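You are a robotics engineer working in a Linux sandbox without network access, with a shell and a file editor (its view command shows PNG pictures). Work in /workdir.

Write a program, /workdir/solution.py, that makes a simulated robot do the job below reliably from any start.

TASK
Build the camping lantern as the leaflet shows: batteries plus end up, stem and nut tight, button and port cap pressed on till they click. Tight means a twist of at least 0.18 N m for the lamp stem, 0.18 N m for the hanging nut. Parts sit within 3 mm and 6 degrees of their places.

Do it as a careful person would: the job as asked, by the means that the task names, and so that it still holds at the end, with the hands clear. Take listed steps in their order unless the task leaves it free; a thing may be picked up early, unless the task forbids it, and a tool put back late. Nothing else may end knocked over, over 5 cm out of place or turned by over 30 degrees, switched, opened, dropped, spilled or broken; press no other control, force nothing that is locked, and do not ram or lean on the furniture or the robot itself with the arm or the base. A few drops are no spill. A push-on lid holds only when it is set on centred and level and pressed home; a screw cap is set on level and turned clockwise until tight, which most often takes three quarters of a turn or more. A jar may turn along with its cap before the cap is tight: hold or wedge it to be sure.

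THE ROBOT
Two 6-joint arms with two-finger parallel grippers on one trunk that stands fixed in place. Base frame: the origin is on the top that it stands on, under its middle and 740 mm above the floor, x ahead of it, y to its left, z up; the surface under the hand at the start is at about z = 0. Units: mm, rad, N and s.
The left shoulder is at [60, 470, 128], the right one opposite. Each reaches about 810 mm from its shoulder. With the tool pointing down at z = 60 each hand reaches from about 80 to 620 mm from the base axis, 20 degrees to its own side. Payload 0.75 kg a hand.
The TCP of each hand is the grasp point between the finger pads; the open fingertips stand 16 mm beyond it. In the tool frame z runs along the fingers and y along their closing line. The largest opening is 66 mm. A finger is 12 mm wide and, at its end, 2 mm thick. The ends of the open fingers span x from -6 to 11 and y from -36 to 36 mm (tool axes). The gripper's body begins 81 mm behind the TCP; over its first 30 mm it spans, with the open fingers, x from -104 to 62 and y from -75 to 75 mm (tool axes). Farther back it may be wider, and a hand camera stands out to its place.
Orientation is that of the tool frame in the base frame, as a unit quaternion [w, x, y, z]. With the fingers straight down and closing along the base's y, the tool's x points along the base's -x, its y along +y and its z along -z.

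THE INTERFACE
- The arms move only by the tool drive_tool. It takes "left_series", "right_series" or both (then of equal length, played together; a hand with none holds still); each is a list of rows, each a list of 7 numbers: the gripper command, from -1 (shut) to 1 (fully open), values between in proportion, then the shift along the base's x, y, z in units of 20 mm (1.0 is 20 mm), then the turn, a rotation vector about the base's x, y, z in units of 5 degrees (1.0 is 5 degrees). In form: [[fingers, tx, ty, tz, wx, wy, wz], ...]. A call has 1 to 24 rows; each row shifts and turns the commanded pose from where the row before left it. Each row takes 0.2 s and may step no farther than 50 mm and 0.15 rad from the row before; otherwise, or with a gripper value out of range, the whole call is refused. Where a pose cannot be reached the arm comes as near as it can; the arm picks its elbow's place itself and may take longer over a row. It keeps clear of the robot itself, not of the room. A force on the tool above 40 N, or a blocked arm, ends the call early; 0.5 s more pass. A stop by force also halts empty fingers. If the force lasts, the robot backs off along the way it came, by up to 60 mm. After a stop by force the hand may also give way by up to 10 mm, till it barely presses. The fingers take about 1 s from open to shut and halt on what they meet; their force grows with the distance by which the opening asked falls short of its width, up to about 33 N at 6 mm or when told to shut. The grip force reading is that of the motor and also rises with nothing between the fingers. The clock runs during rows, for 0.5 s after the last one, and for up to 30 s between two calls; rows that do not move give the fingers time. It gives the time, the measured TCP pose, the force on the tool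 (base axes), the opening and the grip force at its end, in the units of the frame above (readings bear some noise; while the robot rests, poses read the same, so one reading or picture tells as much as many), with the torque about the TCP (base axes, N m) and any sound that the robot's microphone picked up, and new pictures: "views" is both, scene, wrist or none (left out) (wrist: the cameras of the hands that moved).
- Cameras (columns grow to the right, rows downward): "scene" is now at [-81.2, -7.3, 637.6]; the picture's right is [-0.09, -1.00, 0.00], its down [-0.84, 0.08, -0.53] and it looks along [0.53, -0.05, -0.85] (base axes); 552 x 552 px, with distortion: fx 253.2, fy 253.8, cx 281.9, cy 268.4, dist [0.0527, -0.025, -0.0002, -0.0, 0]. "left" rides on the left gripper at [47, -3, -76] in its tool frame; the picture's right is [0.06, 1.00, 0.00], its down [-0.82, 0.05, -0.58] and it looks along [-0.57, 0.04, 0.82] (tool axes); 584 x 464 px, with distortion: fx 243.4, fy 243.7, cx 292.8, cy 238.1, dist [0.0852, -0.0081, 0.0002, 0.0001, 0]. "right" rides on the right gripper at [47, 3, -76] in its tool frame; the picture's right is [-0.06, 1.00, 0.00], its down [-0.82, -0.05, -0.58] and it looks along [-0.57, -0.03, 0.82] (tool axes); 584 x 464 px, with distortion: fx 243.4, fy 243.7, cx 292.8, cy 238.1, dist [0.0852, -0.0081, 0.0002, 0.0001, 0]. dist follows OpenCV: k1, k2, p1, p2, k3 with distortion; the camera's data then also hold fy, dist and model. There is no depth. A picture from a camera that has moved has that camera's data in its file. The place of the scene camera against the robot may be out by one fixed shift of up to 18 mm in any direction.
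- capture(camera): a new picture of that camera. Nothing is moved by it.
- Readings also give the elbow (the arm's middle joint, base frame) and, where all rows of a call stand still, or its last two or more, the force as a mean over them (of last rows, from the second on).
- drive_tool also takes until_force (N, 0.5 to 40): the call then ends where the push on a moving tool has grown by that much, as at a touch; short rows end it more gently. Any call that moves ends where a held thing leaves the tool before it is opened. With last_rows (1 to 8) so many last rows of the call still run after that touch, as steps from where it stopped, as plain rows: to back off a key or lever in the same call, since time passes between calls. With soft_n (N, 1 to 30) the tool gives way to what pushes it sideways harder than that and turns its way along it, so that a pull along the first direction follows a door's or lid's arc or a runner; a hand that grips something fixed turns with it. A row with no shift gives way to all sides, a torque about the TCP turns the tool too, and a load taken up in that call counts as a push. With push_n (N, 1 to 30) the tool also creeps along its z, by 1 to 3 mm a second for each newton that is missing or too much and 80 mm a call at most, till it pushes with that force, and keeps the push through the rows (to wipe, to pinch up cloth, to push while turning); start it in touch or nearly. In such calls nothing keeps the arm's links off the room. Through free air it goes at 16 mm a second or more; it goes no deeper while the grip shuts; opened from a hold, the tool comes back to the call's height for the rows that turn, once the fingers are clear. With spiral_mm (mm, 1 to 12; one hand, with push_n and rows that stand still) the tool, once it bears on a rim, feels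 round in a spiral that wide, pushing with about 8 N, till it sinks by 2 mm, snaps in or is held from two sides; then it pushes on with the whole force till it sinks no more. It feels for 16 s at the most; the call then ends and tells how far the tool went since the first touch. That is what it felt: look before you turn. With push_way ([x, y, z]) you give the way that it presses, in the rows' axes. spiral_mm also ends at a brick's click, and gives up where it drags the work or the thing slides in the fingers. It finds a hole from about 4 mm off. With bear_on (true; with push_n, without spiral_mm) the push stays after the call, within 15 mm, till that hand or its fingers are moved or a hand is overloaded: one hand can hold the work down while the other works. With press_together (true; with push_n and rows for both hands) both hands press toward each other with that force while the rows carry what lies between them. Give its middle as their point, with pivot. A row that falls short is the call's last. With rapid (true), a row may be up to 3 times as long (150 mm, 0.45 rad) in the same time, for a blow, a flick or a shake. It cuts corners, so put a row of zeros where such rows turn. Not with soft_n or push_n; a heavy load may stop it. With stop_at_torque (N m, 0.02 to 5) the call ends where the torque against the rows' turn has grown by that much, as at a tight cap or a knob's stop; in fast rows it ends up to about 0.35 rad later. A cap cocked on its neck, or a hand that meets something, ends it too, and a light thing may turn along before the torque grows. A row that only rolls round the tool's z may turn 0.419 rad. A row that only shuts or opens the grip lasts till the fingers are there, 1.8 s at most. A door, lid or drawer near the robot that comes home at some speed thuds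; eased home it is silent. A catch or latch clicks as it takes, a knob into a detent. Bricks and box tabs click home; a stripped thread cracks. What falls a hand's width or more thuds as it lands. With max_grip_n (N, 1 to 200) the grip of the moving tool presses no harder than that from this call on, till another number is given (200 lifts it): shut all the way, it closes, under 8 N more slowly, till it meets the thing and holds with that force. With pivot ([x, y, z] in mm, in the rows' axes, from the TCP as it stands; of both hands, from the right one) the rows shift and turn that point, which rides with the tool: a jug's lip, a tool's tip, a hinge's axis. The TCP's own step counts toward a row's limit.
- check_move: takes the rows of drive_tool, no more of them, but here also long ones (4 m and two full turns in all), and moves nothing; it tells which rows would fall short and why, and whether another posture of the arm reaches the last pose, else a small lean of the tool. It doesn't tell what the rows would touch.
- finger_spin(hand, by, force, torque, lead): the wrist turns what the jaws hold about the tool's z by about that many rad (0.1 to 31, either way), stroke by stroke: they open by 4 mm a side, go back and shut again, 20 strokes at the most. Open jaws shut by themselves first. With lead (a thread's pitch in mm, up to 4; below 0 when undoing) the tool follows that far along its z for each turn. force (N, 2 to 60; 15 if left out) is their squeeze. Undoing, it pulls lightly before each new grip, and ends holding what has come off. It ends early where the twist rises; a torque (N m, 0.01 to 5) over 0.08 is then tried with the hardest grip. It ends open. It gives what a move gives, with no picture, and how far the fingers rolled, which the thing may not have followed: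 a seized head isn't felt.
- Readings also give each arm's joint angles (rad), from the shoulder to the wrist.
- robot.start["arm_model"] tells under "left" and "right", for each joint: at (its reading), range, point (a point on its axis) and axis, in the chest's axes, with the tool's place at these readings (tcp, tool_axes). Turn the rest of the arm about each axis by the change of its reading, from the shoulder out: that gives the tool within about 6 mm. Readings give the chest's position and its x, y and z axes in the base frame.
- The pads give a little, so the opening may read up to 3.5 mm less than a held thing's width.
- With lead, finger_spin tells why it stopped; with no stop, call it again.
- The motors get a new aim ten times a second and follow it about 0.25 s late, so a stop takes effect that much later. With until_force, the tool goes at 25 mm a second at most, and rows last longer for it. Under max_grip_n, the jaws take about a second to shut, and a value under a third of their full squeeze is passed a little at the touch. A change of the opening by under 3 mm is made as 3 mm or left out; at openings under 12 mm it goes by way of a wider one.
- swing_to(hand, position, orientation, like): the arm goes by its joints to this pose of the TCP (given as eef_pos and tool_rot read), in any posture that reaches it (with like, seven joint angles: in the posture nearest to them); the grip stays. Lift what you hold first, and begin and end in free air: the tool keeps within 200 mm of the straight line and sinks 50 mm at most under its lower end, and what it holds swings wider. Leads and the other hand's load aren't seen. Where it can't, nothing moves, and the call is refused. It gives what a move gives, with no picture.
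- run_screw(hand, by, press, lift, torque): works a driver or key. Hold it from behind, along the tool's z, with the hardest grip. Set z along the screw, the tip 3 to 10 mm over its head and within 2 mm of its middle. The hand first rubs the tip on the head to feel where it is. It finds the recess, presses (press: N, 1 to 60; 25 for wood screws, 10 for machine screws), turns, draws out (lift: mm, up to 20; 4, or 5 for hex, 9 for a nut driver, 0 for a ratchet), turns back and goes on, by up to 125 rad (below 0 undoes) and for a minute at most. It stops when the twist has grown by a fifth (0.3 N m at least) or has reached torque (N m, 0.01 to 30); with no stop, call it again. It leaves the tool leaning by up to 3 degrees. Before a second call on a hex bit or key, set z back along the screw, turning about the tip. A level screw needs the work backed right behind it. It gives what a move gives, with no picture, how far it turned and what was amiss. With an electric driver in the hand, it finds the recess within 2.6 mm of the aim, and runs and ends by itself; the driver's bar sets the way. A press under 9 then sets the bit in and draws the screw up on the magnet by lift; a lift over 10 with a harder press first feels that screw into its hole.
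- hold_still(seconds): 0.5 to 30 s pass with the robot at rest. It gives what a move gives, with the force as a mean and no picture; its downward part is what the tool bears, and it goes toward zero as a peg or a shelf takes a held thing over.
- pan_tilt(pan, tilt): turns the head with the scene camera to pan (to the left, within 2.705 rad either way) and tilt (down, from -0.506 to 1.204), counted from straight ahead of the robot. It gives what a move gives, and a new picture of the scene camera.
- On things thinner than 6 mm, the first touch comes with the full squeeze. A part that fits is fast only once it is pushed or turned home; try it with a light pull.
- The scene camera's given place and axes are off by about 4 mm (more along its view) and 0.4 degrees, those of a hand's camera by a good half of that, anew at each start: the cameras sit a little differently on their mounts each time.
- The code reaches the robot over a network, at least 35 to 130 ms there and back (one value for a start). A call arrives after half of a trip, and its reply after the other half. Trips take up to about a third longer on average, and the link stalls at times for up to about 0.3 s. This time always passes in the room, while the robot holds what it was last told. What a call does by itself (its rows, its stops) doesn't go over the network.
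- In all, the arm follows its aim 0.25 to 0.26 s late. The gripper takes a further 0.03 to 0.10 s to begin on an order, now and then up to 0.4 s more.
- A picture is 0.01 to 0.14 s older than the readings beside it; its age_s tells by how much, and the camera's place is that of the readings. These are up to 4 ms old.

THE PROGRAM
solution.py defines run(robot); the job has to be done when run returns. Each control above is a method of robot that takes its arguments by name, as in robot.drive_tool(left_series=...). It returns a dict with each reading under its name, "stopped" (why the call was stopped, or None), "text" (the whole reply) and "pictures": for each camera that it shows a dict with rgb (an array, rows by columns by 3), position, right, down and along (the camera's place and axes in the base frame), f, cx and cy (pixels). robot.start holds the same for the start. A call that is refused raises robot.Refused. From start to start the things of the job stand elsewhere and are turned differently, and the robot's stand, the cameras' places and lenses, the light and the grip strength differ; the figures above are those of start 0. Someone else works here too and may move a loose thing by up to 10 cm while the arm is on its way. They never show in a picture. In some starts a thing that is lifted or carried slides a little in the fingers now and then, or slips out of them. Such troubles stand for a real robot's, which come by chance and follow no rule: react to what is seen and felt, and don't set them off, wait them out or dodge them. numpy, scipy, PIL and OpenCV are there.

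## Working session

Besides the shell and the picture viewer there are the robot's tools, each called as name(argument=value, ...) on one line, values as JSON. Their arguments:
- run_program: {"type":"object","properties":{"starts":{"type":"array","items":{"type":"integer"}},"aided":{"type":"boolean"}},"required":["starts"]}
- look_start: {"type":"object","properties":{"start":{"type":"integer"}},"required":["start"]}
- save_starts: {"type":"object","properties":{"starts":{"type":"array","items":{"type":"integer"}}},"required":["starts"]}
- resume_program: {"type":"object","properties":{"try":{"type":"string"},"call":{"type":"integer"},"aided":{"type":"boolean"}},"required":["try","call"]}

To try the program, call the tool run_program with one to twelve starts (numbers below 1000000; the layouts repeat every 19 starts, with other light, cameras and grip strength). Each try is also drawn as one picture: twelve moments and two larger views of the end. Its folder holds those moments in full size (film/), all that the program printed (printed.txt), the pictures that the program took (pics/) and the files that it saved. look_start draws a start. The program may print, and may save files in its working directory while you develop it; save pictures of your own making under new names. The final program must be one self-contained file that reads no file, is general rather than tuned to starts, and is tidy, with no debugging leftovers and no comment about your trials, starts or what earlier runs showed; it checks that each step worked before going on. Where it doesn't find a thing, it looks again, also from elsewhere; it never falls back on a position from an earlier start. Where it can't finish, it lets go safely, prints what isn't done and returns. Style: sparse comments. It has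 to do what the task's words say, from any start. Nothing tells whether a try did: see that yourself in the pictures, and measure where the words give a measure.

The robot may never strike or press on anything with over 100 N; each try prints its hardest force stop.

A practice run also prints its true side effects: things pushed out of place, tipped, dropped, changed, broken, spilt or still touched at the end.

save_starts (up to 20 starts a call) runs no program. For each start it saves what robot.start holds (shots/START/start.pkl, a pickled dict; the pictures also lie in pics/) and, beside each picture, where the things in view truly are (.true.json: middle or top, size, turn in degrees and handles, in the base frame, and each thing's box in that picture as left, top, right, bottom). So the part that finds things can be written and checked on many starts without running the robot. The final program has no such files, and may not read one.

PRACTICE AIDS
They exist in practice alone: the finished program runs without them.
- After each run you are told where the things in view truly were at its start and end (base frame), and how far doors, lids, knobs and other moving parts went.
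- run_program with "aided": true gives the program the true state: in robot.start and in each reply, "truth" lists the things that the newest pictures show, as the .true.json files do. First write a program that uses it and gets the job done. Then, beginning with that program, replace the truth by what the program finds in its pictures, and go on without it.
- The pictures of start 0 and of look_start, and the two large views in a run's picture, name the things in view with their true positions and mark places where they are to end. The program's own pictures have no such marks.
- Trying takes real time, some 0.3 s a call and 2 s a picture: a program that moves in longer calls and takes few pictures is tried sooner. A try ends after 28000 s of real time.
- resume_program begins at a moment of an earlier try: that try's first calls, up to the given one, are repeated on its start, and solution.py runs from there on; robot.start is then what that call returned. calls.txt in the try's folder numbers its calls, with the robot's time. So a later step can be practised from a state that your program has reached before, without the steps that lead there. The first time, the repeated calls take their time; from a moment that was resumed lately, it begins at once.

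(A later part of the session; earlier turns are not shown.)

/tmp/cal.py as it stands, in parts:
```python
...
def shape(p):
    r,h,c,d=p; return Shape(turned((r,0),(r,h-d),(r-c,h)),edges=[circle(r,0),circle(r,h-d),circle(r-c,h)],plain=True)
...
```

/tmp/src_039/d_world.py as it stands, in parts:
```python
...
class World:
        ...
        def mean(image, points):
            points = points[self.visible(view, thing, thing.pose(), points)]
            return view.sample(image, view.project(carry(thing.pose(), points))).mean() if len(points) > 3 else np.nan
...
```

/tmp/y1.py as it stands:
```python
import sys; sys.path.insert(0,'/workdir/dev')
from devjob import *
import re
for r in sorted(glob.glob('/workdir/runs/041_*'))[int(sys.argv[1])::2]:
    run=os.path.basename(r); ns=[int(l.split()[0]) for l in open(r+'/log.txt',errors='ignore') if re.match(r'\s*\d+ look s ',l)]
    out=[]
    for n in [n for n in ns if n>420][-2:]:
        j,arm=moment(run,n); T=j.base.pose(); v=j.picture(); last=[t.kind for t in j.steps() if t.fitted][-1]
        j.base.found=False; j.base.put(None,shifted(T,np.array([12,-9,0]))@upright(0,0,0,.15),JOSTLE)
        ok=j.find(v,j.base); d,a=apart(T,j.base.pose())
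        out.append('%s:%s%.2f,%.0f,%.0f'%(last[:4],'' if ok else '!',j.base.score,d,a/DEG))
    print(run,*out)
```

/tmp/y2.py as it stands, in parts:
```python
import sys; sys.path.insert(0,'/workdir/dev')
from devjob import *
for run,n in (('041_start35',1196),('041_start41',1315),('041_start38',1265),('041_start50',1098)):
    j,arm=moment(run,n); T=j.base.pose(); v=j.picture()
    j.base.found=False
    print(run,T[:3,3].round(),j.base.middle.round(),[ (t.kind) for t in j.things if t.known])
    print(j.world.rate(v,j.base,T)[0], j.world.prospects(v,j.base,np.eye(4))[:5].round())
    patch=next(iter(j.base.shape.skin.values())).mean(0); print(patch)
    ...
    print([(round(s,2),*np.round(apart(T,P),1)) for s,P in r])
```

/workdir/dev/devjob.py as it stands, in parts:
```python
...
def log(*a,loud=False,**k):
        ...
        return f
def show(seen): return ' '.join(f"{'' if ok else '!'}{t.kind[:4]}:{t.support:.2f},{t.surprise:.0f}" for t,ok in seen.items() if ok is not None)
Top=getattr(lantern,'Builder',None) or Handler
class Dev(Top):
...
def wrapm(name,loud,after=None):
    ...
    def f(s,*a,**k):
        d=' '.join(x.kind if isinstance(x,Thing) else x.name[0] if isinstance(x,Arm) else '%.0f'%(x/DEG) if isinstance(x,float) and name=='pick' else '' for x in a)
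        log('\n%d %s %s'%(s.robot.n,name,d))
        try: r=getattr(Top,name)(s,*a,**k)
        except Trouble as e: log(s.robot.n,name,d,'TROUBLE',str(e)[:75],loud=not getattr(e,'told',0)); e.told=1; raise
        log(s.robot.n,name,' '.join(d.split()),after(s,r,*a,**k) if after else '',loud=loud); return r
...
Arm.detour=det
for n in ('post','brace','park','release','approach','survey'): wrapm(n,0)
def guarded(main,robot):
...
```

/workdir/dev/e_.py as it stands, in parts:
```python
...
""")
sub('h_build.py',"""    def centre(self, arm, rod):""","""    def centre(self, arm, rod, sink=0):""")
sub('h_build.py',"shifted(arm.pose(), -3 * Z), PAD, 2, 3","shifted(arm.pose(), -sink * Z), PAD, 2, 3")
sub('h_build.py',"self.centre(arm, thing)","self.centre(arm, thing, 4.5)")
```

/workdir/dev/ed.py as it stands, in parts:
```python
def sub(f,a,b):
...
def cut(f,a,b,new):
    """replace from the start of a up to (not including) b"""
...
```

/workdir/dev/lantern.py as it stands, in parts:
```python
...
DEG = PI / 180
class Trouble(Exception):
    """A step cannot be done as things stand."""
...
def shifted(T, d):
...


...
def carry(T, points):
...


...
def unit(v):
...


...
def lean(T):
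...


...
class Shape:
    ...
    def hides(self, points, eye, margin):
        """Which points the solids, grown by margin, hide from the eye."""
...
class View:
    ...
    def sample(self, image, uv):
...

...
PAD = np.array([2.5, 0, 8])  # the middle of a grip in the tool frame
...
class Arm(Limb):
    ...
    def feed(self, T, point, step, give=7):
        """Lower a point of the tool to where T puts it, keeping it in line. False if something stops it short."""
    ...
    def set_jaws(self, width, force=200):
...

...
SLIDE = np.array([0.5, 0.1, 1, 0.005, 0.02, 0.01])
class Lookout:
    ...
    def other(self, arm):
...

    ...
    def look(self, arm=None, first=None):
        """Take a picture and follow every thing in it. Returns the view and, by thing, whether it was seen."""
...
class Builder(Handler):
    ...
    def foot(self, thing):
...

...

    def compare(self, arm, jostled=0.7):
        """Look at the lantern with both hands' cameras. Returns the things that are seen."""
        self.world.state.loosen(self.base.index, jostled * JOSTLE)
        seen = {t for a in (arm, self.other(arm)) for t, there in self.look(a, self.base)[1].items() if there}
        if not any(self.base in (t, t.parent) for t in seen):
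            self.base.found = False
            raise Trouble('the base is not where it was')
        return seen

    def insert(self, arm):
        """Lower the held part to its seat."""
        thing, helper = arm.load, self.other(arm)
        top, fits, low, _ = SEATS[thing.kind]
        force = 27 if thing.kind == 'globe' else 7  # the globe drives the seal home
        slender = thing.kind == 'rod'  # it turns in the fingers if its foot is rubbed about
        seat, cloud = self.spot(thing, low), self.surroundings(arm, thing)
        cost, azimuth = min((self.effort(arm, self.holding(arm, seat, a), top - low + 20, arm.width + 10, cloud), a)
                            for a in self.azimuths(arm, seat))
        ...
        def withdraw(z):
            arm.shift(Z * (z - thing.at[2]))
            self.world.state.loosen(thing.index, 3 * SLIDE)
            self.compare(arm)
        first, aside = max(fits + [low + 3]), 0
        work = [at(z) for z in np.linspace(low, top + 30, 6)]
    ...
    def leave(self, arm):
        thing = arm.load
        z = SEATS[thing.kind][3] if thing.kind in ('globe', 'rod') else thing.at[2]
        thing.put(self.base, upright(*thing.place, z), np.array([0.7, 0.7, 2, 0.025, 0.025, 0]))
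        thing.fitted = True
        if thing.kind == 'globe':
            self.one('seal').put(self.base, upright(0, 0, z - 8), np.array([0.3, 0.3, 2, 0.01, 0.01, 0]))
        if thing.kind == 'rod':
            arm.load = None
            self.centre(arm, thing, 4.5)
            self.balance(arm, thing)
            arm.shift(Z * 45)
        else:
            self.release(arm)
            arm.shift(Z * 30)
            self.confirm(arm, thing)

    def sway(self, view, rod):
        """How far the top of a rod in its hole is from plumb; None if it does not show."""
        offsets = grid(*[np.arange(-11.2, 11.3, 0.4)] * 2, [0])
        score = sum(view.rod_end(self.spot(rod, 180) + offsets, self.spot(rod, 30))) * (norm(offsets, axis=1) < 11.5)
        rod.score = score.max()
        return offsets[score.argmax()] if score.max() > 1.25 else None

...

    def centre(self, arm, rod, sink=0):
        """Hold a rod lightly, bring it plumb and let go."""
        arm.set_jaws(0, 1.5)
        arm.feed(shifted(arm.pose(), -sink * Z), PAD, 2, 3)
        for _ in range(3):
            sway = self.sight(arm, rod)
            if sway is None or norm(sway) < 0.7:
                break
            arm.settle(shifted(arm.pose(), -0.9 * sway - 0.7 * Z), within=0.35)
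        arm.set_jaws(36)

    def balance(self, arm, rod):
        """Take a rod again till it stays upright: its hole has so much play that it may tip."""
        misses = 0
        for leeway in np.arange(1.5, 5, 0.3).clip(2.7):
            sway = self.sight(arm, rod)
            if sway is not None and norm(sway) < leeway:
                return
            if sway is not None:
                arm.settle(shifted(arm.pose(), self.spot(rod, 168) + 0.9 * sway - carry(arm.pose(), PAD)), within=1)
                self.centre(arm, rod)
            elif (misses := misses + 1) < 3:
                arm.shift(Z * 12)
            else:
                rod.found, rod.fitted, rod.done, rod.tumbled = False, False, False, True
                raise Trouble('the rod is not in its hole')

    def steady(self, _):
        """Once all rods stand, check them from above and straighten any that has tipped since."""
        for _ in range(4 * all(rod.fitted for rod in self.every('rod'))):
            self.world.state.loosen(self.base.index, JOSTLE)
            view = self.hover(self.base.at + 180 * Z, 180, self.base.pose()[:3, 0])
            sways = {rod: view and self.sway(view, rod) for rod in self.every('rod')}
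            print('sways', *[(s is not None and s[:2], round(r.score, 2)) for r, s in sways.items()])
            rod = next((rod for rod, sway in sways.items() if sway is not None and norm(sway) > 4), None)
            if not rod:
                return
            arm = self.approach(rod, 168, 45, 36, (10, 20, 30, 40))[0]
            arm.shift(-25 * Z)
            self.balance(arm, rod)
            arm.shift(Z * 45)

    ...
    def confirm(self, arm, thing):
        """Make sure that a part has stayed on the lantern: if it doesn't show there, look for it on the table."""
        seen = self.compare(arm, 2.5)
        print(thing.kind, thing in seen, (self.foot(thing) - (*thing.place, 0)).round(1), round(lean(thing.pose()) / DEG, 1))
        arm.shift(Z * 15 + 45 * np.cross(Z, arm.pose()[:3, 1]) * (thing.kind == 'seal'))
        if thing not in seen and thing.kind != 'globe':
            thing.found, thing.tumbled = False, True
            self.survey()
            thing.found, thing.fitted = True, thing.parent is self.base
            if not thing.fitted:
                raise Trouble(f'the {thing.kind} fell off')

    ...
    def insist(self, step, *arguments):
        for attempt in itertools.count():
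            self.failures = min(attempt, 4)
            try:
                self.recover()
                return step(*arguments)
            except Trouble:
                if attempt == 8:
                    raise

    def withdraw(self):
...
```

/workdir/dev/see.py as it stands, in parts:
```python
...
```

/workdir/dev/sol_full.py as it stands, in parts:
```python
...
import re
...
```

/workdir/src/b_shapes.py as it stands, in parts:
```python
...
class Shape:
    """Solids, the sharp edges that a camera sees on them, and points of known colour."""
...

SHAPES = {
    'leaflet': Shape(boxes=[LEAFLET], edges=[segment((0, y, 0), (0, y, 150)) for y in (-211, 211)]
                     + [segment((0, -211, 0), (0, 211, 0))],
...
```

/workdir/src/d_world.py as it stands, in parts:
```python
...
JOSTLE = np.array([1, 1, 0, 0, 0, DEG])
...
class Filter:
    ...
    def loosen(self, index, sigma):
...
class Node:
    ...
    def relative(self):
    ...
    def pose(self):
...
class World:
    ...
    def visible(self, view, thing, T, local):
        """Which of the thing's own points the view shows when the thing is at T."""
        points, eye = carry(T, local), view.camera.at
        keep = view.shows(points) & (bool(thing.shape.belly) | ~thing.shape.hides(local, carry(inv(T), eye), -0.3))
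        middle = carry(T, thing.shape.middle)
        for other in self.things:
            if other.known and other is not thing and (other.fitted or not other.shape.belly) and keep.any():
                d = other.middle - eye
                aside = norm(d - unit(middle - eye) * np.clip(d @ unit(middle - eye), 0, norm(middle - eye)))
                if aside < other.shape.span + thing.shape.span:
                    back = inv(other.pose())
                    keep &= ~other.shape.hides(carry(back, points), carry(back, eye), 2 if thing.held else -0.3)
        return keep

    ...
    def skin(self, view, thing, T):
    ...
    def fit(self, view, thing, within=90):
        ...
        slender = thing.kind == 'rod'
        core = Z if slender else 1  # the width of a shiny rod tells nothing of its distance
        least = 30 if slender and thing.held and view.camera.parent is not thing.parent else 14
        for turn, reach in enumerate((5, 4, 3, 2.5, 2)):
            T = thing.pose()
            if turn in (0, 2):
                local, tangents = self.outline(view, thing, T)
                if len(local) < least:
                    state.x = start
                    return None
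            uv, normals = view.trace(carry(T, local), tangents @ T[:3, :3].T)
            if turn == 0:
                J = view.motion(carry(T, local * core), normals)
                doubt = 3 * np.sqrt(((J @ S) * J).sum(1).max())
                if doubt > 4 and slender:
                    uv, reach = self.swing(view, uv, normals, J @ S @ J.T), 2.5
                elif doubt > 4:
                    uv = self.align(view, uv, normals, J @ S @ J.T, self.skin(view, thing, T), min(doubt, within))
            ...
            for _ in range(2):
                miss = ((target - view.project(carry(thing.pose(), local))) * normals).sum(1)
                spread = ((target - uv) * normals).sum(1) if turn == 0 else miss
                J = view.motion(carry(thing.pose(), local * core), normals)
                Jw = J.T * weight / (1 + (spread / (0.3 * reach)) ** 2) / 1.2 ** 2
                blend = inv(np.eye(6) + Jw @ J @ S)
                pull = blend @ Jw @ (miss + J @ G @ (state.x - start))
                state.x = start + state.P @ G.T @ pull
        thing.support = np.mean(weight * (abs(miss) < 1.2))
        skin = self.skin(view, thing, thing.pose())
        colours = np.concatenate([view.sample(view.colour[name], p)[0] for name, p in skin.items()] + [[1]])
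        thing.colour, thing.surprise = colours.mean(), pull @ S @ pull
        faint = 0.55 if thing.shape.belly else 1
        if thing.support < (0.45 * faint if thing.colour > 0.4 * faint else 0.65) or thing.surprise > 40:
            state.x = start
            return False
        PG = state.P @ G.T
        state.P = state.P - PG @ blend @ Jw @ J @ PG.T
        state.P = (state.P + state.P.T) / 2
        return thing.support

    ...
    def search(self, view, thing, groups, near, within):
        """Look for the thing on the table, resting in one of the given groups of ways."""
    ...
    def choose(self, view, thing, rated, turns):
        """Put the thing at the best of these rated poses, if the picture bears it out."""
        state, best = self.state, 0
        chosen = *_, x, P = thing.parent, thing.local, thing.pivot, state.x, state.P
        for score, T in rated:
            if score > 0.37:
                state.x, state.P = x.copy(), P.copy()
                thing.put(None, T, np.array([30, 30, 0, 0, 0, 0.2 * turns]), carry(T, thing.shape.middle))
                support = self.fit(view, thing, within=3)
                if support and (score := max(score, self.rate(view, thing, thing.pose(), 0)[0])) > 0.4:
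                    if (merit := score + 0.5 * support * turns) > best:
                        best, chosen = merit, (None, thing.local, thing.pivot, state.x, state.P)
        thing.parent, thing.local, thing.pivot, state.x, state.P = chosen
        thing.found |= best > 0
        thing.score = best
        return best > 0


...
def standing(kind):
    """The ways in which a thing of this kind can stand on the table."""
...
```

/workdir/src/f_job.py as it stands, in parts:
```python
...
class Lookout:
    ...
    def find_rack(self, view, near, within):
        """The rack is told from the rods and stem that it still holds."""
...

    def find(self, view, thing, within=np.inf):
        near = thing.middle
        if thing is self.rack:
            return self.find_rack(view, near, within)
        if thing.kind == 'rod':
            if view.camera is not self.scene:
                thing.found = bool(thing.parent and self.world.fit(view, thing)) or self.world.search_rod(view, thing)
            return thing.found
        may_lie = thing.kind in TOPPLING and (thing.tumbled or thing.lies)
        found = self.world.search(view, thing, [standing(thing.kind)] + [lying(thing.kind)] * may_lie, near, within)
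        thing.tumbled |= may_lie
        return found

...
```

```bash
cd /workdir/dev; python - <<'E'
from ed import *
sub('d_world.py',"""            if other.known and other is not thing and (other.fitted or not other.shape.belly) and keep.any():
                d = other.middle - eye
                aside = norm(d - unit(middle - eye) * np.clip(d @ unit(middle - eye), 0, norm(middle - eye)))
                if aside < other.shape.span + thing.shape.span:
                    back = inv(other.pose())
                    keep &= ~other.shape.hides(carry(back, points), carry(back, eye), 2 if thing.held else -0.3)
""","""            rides = other.fitted and other.parent is thing
            if (other.known or rides) and other is not thing and (other.fitted or not other.shape.belly) and keep.any():
                P = T @ other.relative() if rides else other.pose()
                d = carry(P, other.shape.middle) - eye
                aside = norm(d - unit(middle - eye) * np.clip(d @ unit(middle - eye), 0, norm(middle - eye)))
                if aside < other.shape.span + thing.shape.span:
                    keep &= ~other.shape.hides(carry(inv(P), points), carry(inv(P), eye), 2 if thing.held else -0.3)
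""")
E
cd ..; python build.py; cd dev; python /tmp/y2.py; python see.py 041_start35 base:60 1196
```

```text
2063 lines
041_start35 [249.  44.  -0.] [230.  42.  50.] ['leaflet', 'rack', 'nut']
0.5884674554229059 [[ 352.   56.   35.]
 [ 496. -620.   35.]
 [ 512. -616.   35.]]
[ -0.   -15.93  34.67]
[(0.54, 4.0, 0.1), (0.41, 4.6, 0.2), (0.39, 9.3, 0.3), (0.36, 23.0, 0.4), (0.34, 41.9, 1.1), (0.33, 14.3, 1.9)]
041_start41 [211.  23.  -0.] [191.  21.  50.] ['leaflet', 'rack', 'nut']
0.5912977703661046 [[296.  32.  35.]
 [728. 612.  35.]]
[ -0.   -15.93  34.67]
[(0.49, 6.9, 0.1), (0.41, 3.6, 0.2), (0.4, 11.1, 0.4), (0.36, 40.5, 1.1), (0.34, 22.1, 2.2), (0.31, 7.0, 0.7)]
041_start38 [252.  46.  -0.] [243.  29.  50.] ['leaflet', 'rack', 'nut']
0.5967030215537834 [[356.  56.  35.]
 [680. 592.  35.]]
[ -0.   -15.93  34.67]
[(0.62, 4.0, 0.0), (0.52, 44.8, 2.6), (0.49, 6.6, 0.3), (0.49, 44.5, 2.9), (0.48, 46.0, 2.4), (0.44, 4.9, 0.3)]
041_start50 [253.  42.  -0.] [241.  58.  50.] ['leaflet', 'rack', 'nut']
0.5942260142429772 [[ 352.   52.   35.]
 [ 364. -652.   35.]]
[ -0.   -15.93  34.67]
[(0.55, 3.4, 0.1), (0.52, 1.5, 0.2), (0.49, 44.5, 2.8), (0.48, 2.5, 0.4), (0.48, 40.3, 2.5), (0.47, 37.2, 3.0)]
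```

View /workdir/v/z.png

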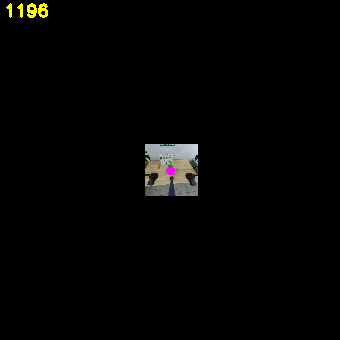

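```bash
cd /workdir/dev; python see.py 041_start35 dots base:1.6 1196 1142;  python /tmp/y1.py 0 > /tmp/o0 2>&1 & python /tmp/y1.py 1 > /tmp/o1 2>&1; wait; cat /tmp/o0 /tmp/o1
```

```text
041_start35 refl:1.21,1,0 hood:0.90,119,72
041_start41 refl:1.22,1,1 hood:0.85,103,70
041_start47 hood:!0.00,15,9 hood:!0.00,15,9
041_start51 refl:0.89,0,26 hood:0.91,113,127
041_start58 nut:1.08,1,1 hood:1.08,0,1
041_start72 refl:1.11,0,0 hood:0.87,1,13
041_start38 refl:1.18,1,0 hood:0.98,4,1
041_start43 refl:1.10,7,0 hood:0.88,105,86
041_start50 refl:1.17,1,0 hood:0.85,115,128
041_start56 hood:0.85,119,51 hood:0.88,118,50
041_start59 hood:0.94,6,3 hood:0.95,6,1
041_start74 refl:1.20,1,1 hood:0.88,4,1
```

View /workdir/v/z.png

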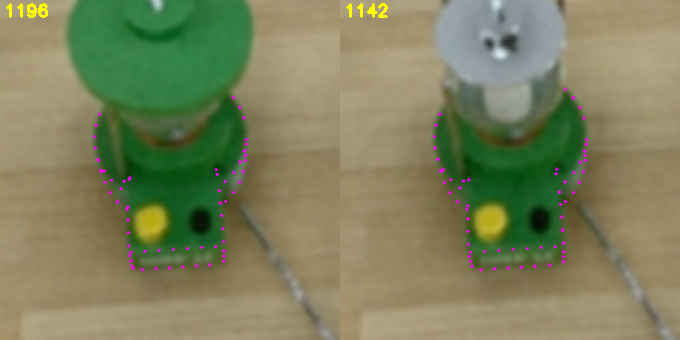

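```bash
cd /workdir/dev; python - <<'E'
from ed import *
sub('d_world.py',"""            rides = other.fitted and other.parent is thing
            if (other.known or rides) and other is not thing and (other.fitted or not other.shape.belly) and keep.any():
                P = T @ other.relative() if rides else other.pose()
                d = carry(P, other.shape.middle) - eye
                aside = norm(d - unit(middle - eye) * np.clip(d @ unit(middle - eye), 0, norm(middle - eye)))
                if aside < other.shape.span + thing.shape.span:
                    keep &= ~other.shape.hides(carry(inv(P), points), carry(inv(P), eye), 2 if thing.held else -0.3)
""","""            if other.known and other is not thing and (other.fitted or not other.shape.belly) and keep.any():
                d = other.middle - eye
                aside = norm(d - unit(middle - eye) * np.clip(d @ unit(middle - eye), 0, norm(middle - eye)))
                if aside < other.shape.span + thing.shape.span:
                    back = inv(other.pose())
                    keep &= ~other.shape.hides(carry(back, points), carry(back, eye), 2 if thing.held else -0.3)
""")
sub('b_shapes.py',"""SHAPES = {
""",'''def joined(parts):
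    """One shape made of these shapes at these places; only the first may have boxes."""
    colours = dict.fromkeys(colour for shape, _ in parts for colour in shape.skin)
    return Shape(np.vstack([shape.cones + (x, y, 0, z, 0, z) for shape, (x, y, z) in parts]), parts[0][0].boxes,
                 [(shape.edge + place, shape.tangent) for shape, place in parts],
                 {c: np.vstack([shape.skin[c] + place for shape, place in parts if c in shape.skin]) for c in colours})


SHAPES = {
''')
sub('f_job.py',"""    def find(self, view, thing, within=np.inf):
        near = thing.middle
        if thing is self.rack:
            return self.find_rack(view, near, within)
""",'''    def find_lantern(self, view, near, within):
        """The base is told together with what has been built on it."""
        built = [(t.shape, t.relative()[:3, 3]) for t in self.things if t.fitted and t.kind not in ('globe', 'rod', 'battery')]
        self.base.shape = joined([(SHAPES['base'], np.zeros(3))] + built)
        found = self.world.search(view, self.base, [standing('base')], near, within)
        self.base.shape = SHAPES['base']
        return found

    def find(self, view, thing, within=np.inf):
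        near = thing.middle
        if thing is self.rack:
            return self.find_rack(view, near, within)
        if thing is self.base:
            return self.find_lantern(view, near, within)
''')
E
cd ..; python build.py; cd dev; sed -i 's/if n>420\]\[-2:\]/if n>100][::-3]/; s/np.array(\[12,-9,0\])/np.array([62,-69,0])/' /tmp/y1.py; time (python /tmp/y1.py 0 > /tmp/o0 2>&1 & python /tmp/y1.py 1 > /tmp/o1 2>&1; wait); cat /tmp/o0 /tmp/o1
```

```text
2080 lines
041_start35 hood:1.01,0,0 rod:0.96,1,1 rod:0.97,1,0 glob:0.96,0,0 stem:1.05,2,0 batt:1.07,0,0 cap:1.14,0,1
041_start41 hood:1.07,0,0 rod:1.03,0,0 rod:1.02,2,0 seal:1.11,1,1 batt:1.10,0,0 batt:1.16,0,0 butt:1.29,0,0
041_start47 hood:1.05,0,0 refl:1.01,1,1 rod:1.01,1,0 diff:1.10,1,0 cove:1.10,0,0 batt:1.14,0,0 cap:1.19,0,0
041_start51 hood:1.05,1,1 rod:0.91,1,0 rod:0.92,1,0 seal:1.03,0,0 batt:1.13,0,0 batt:1.19,1,0 butt:1.33,0,0
041_start58 hood:1.11,0,0 nut:0.97,2,0 nut:1.00,23,7 hood:1.09,17,8 refl:1.00,1,0 rod:1.03,1,0 glob:1.07,0,0 stem:1.12,0,0 batt:1.14,1,0 cap:1.19,0,0 cap:1.19,0,0
Traceback (most recent call last):
  File "/tmp/y1.py", line 8, in <module>
    j,arm=moment(run,n); T=j.base.pose(); v=j.picture(); last=[t.kind for t in j.steps() if t.fitted][-1]
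                                                              ~~~~~~~~~~~~~~~~~~~~~~~~~~~~~~~~~~~~~~~^^^^
IndexError: list index out of range
Traceback (most recent call last):
  File "/tmp/y1.py", line 8, in <module>
    j,arm=moment(run,n); T=j.base.pose(); v=j.picture(); last=[t.kind for t in j.steps() if t.fitted][-1]
                                                              ~~~~~~~~~~~~~~~~~~~~~~~~~~~~~~~~~~~~~~~^^^^
IndexError: list index out of range
real	0m48.923s
user	1m1.145s
sys	0m0.355s
```

```bash
cd /workdir/dev; sed -i 's/if n>100/if n>200/' /tmp/y1.py; time (python /tmp/y1.py 0 > /tmp/o0 2>&1 & python /tmp/y1.py 1 > /tmp/o1 2>&1; wait); tail -1 /tmp/o0; cat /tmp/o1; python see.py 041_start58 dots base:1.6 1203 1207 1254 1356
```

```text
041_start72 hood:1.03,1,71 rod:0.93,2,0 rod:0.94,2,0 rod:0.94,1,0 glob:0.98,0,0 diff:1.07,1,0 cove:1.09,0,0 batt:1.12,1,0 cap:1.18,0,0
041_start38 hood:1.05,4,1 rod:1.00,1,0 glob:1.03,1,0 seal:1.08,0,0 batt:1.09,0,0 batt:1.16,1,0
041_start43 hood:1.06,1,0 rod:0.99,1,0 glob:1.01,0,1 stem:1.07,1,0 batt:1.09,1,1 cap:1.16,0,1
041_start50 hood:1.04,1,2 rod:0.95,0,0 rod:0.97,1,0 seal:1.07,0,0 batt:1.07,1,0 batt:1.14,1,0
041_start56 hood:1.03,0,0 refl:0.96,1,0 rod:0.97,1,0 glob:1.01,0,0 stem:1.08,1,1 batt:1.13,0,0 batt:1.15,1,1
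041_start59 hood:1.08,0,0 rod:0.98,1,1 rod:0.98,1,0 seal:1.05,1,0 batt:1.10,1,0 batt:1.15,0,0
041_start74 hood:1.08,1,0 rod:0.99,1,0 glob:1.02,0,1 stem:1.12,4,0 batt:1.13,0,0 batt:1.16,1,0
real	0m51.213s
user	1m32.023s
sys	0m0.273s
```

View /workdir/v/z.png

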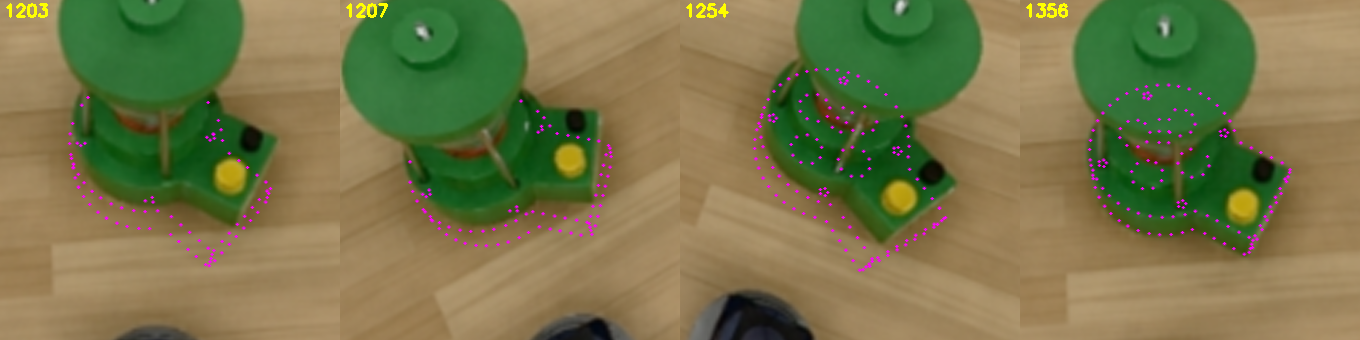

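```bash
cd /workdir/dev; python - <<'E'
from ed import *
cut('h_build.py',"    def compare(self, arm","    def insert(",'''    def compare(self, arm, jostled=0.7):
        """Look at the lantern with both hands' cameras. Returns the things that are seen."""
        for doubt in (jostled, 8):
            self.world.state.loosen(self.base.index, doubt * JOSTLE)
            seen = {t for a in (arm, self.other(arm)) for t, there in self.look(a, self.base)[1].items() if there}
            if any(self.base in (t, t.parent) for t in seen):
                return seen
        self.base.found = False
        raise Trouble('the base is not where it was')

''')
sub('h_build.py',"""            self.world.state.loosen(thing.index, 3 * SLIDE)
            self.compare(arm)
""","""            self.world.state.loosen(thing.index, 3 * SLIDE)
            self.compare(arm, 3)
""")
sub('h_build.py',"            self.centre(arm, thing, 4.5)\n","""            arm.set_jaws(0, 1.5)
            arm.feed(shifted(arm.pose(), -4.5 * Z), PAD, 2, 3)
            self.centre(arm, thing)
""")
sub('h_build.py','''    def centre(self, arm, rod, sink=0):
        """Hold a rod lightly, bring it plumb and let go."""
        arm.set_jaws(0, 1.5)
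        arm.feed(shifted(arm.pose(), -sink * Z), PAD, 2, 3)
''','''    def centre(self, arm, rod):
        """Bring a lightly held rod plumb and let go."""
''')
sub('h_build.py',"""within=1)
                self.centre(arm, rod)
""","""within=1)
                arm.set_jaws(0, 8)
                self.centre(arm, rod)
""")
sub('h_build.py',"np.arange(1.5, 5, 0.3).clip(2.7)","np.arange(1, 5, 0.2).clip(2.7)")
sub('h_build.py',"        rod.score = score.max()\n","")
sub('h_build.py',"            print('sways', *[(s is not None and s[:2], round(r.score, 2)) for r, s in sways.items()])\n","")
sub('h_build.py',"        print(thing.kind, thing in seen, (self.foot(thing) - (*thing.place, 0)).round(1), round(lean(thing.pose()) / DEG, 1))\n","")
cut('d_world.py',"        thing.support = np.mean","            state.x = start\n            return False","""        support, surprise = np.mean(weight * (abs(miss) < 1.2)), pull @ S @ pull
        skin = self.skin(view, thing, thing.pose())
        colour = np.concatenate([view.sample(view.colour[name], p)[0] for name, p in skin.items()] + [[1]]).mean()
        faint = 0.55 if thing.shape.belly else 1
        if support < (0.45 * faint if colour > 0.4 * faint else 0.65) or surprise > 40:
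""")
sub('d_world.py',"return thing.support","return support")
sub('d_world.py',"        thing.score = best\n","")
sub('h_build.py',"""            except Trouble:
                if attempt == 8:
                    raise
""","""            except (Trouble, ValueError, cv2.error) as trouble:
                if attempt == 8:
                    raise Trouble(trouble) from None
""")
f='/workdir/dev/devjob.py'
sub(f,"""{t.kind[:4]}:{t.support:.2f},{t.surprise:.0f}" for""","""{t.kind[:4]}:{ok:.2f}" for""")
sub(f,"        except Trouble as e: log(s.robot.n,name,d,'TROUBLE',str(e)[:75],","        except Exception as e: log(s.robot.n,name,d,'TROUBLE' if isinstance(e,Trouble) else 'ERROR '+str([(f.name,f.lineno) for f in __import__('traceback').extract_tb(e.__traceback__) if 'lantern' in f.filename][-3:]),str(e)[:75],")
sub(f,"for n in ('post',","""wrapm('confirm',0,lambda s,r,arm,t:'%s tilt %.1f'%((s.foot(t)-(*t.place,0)).round(1),lean(t.pose())/DEG))
def sway(s,v,rod):
    r=Top.sway(s,v,rod); log('sway',r is not None and r[:2].round(1)); return r
Dev.sway=sway
for n in ('balance','steady','post',""")
E
cd ..; python build.py; sed -i 's/^SHOVES=.*/SHOVES={}.get(ST,[])/' dev/sol_full.py; cp dev/sol_full.py solution.py; grep -n "\.score\|\.support\|\.surprise\|print(" dev/lantern.py; cd dev; python /tmp/y2.py | head -3
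```

```text
2077 lines
1935:        print(f'The {thing.kind} was pressed three times, but no click was heard.')
2071:        print(f'Stopped because {trouble}.')
2073:        print(f"Not done: {', '.join(left)}.")
2077:        print(f'The hands could not be cleared away: {trouble}.')
041_start35 [249.  44.  -0.] [230.  42.  50.] ['leaflet', 'rack', 'nut']
0.44795945452620756 [[ 352.   56.   35.]
 [ 496. -620.   35.]
```

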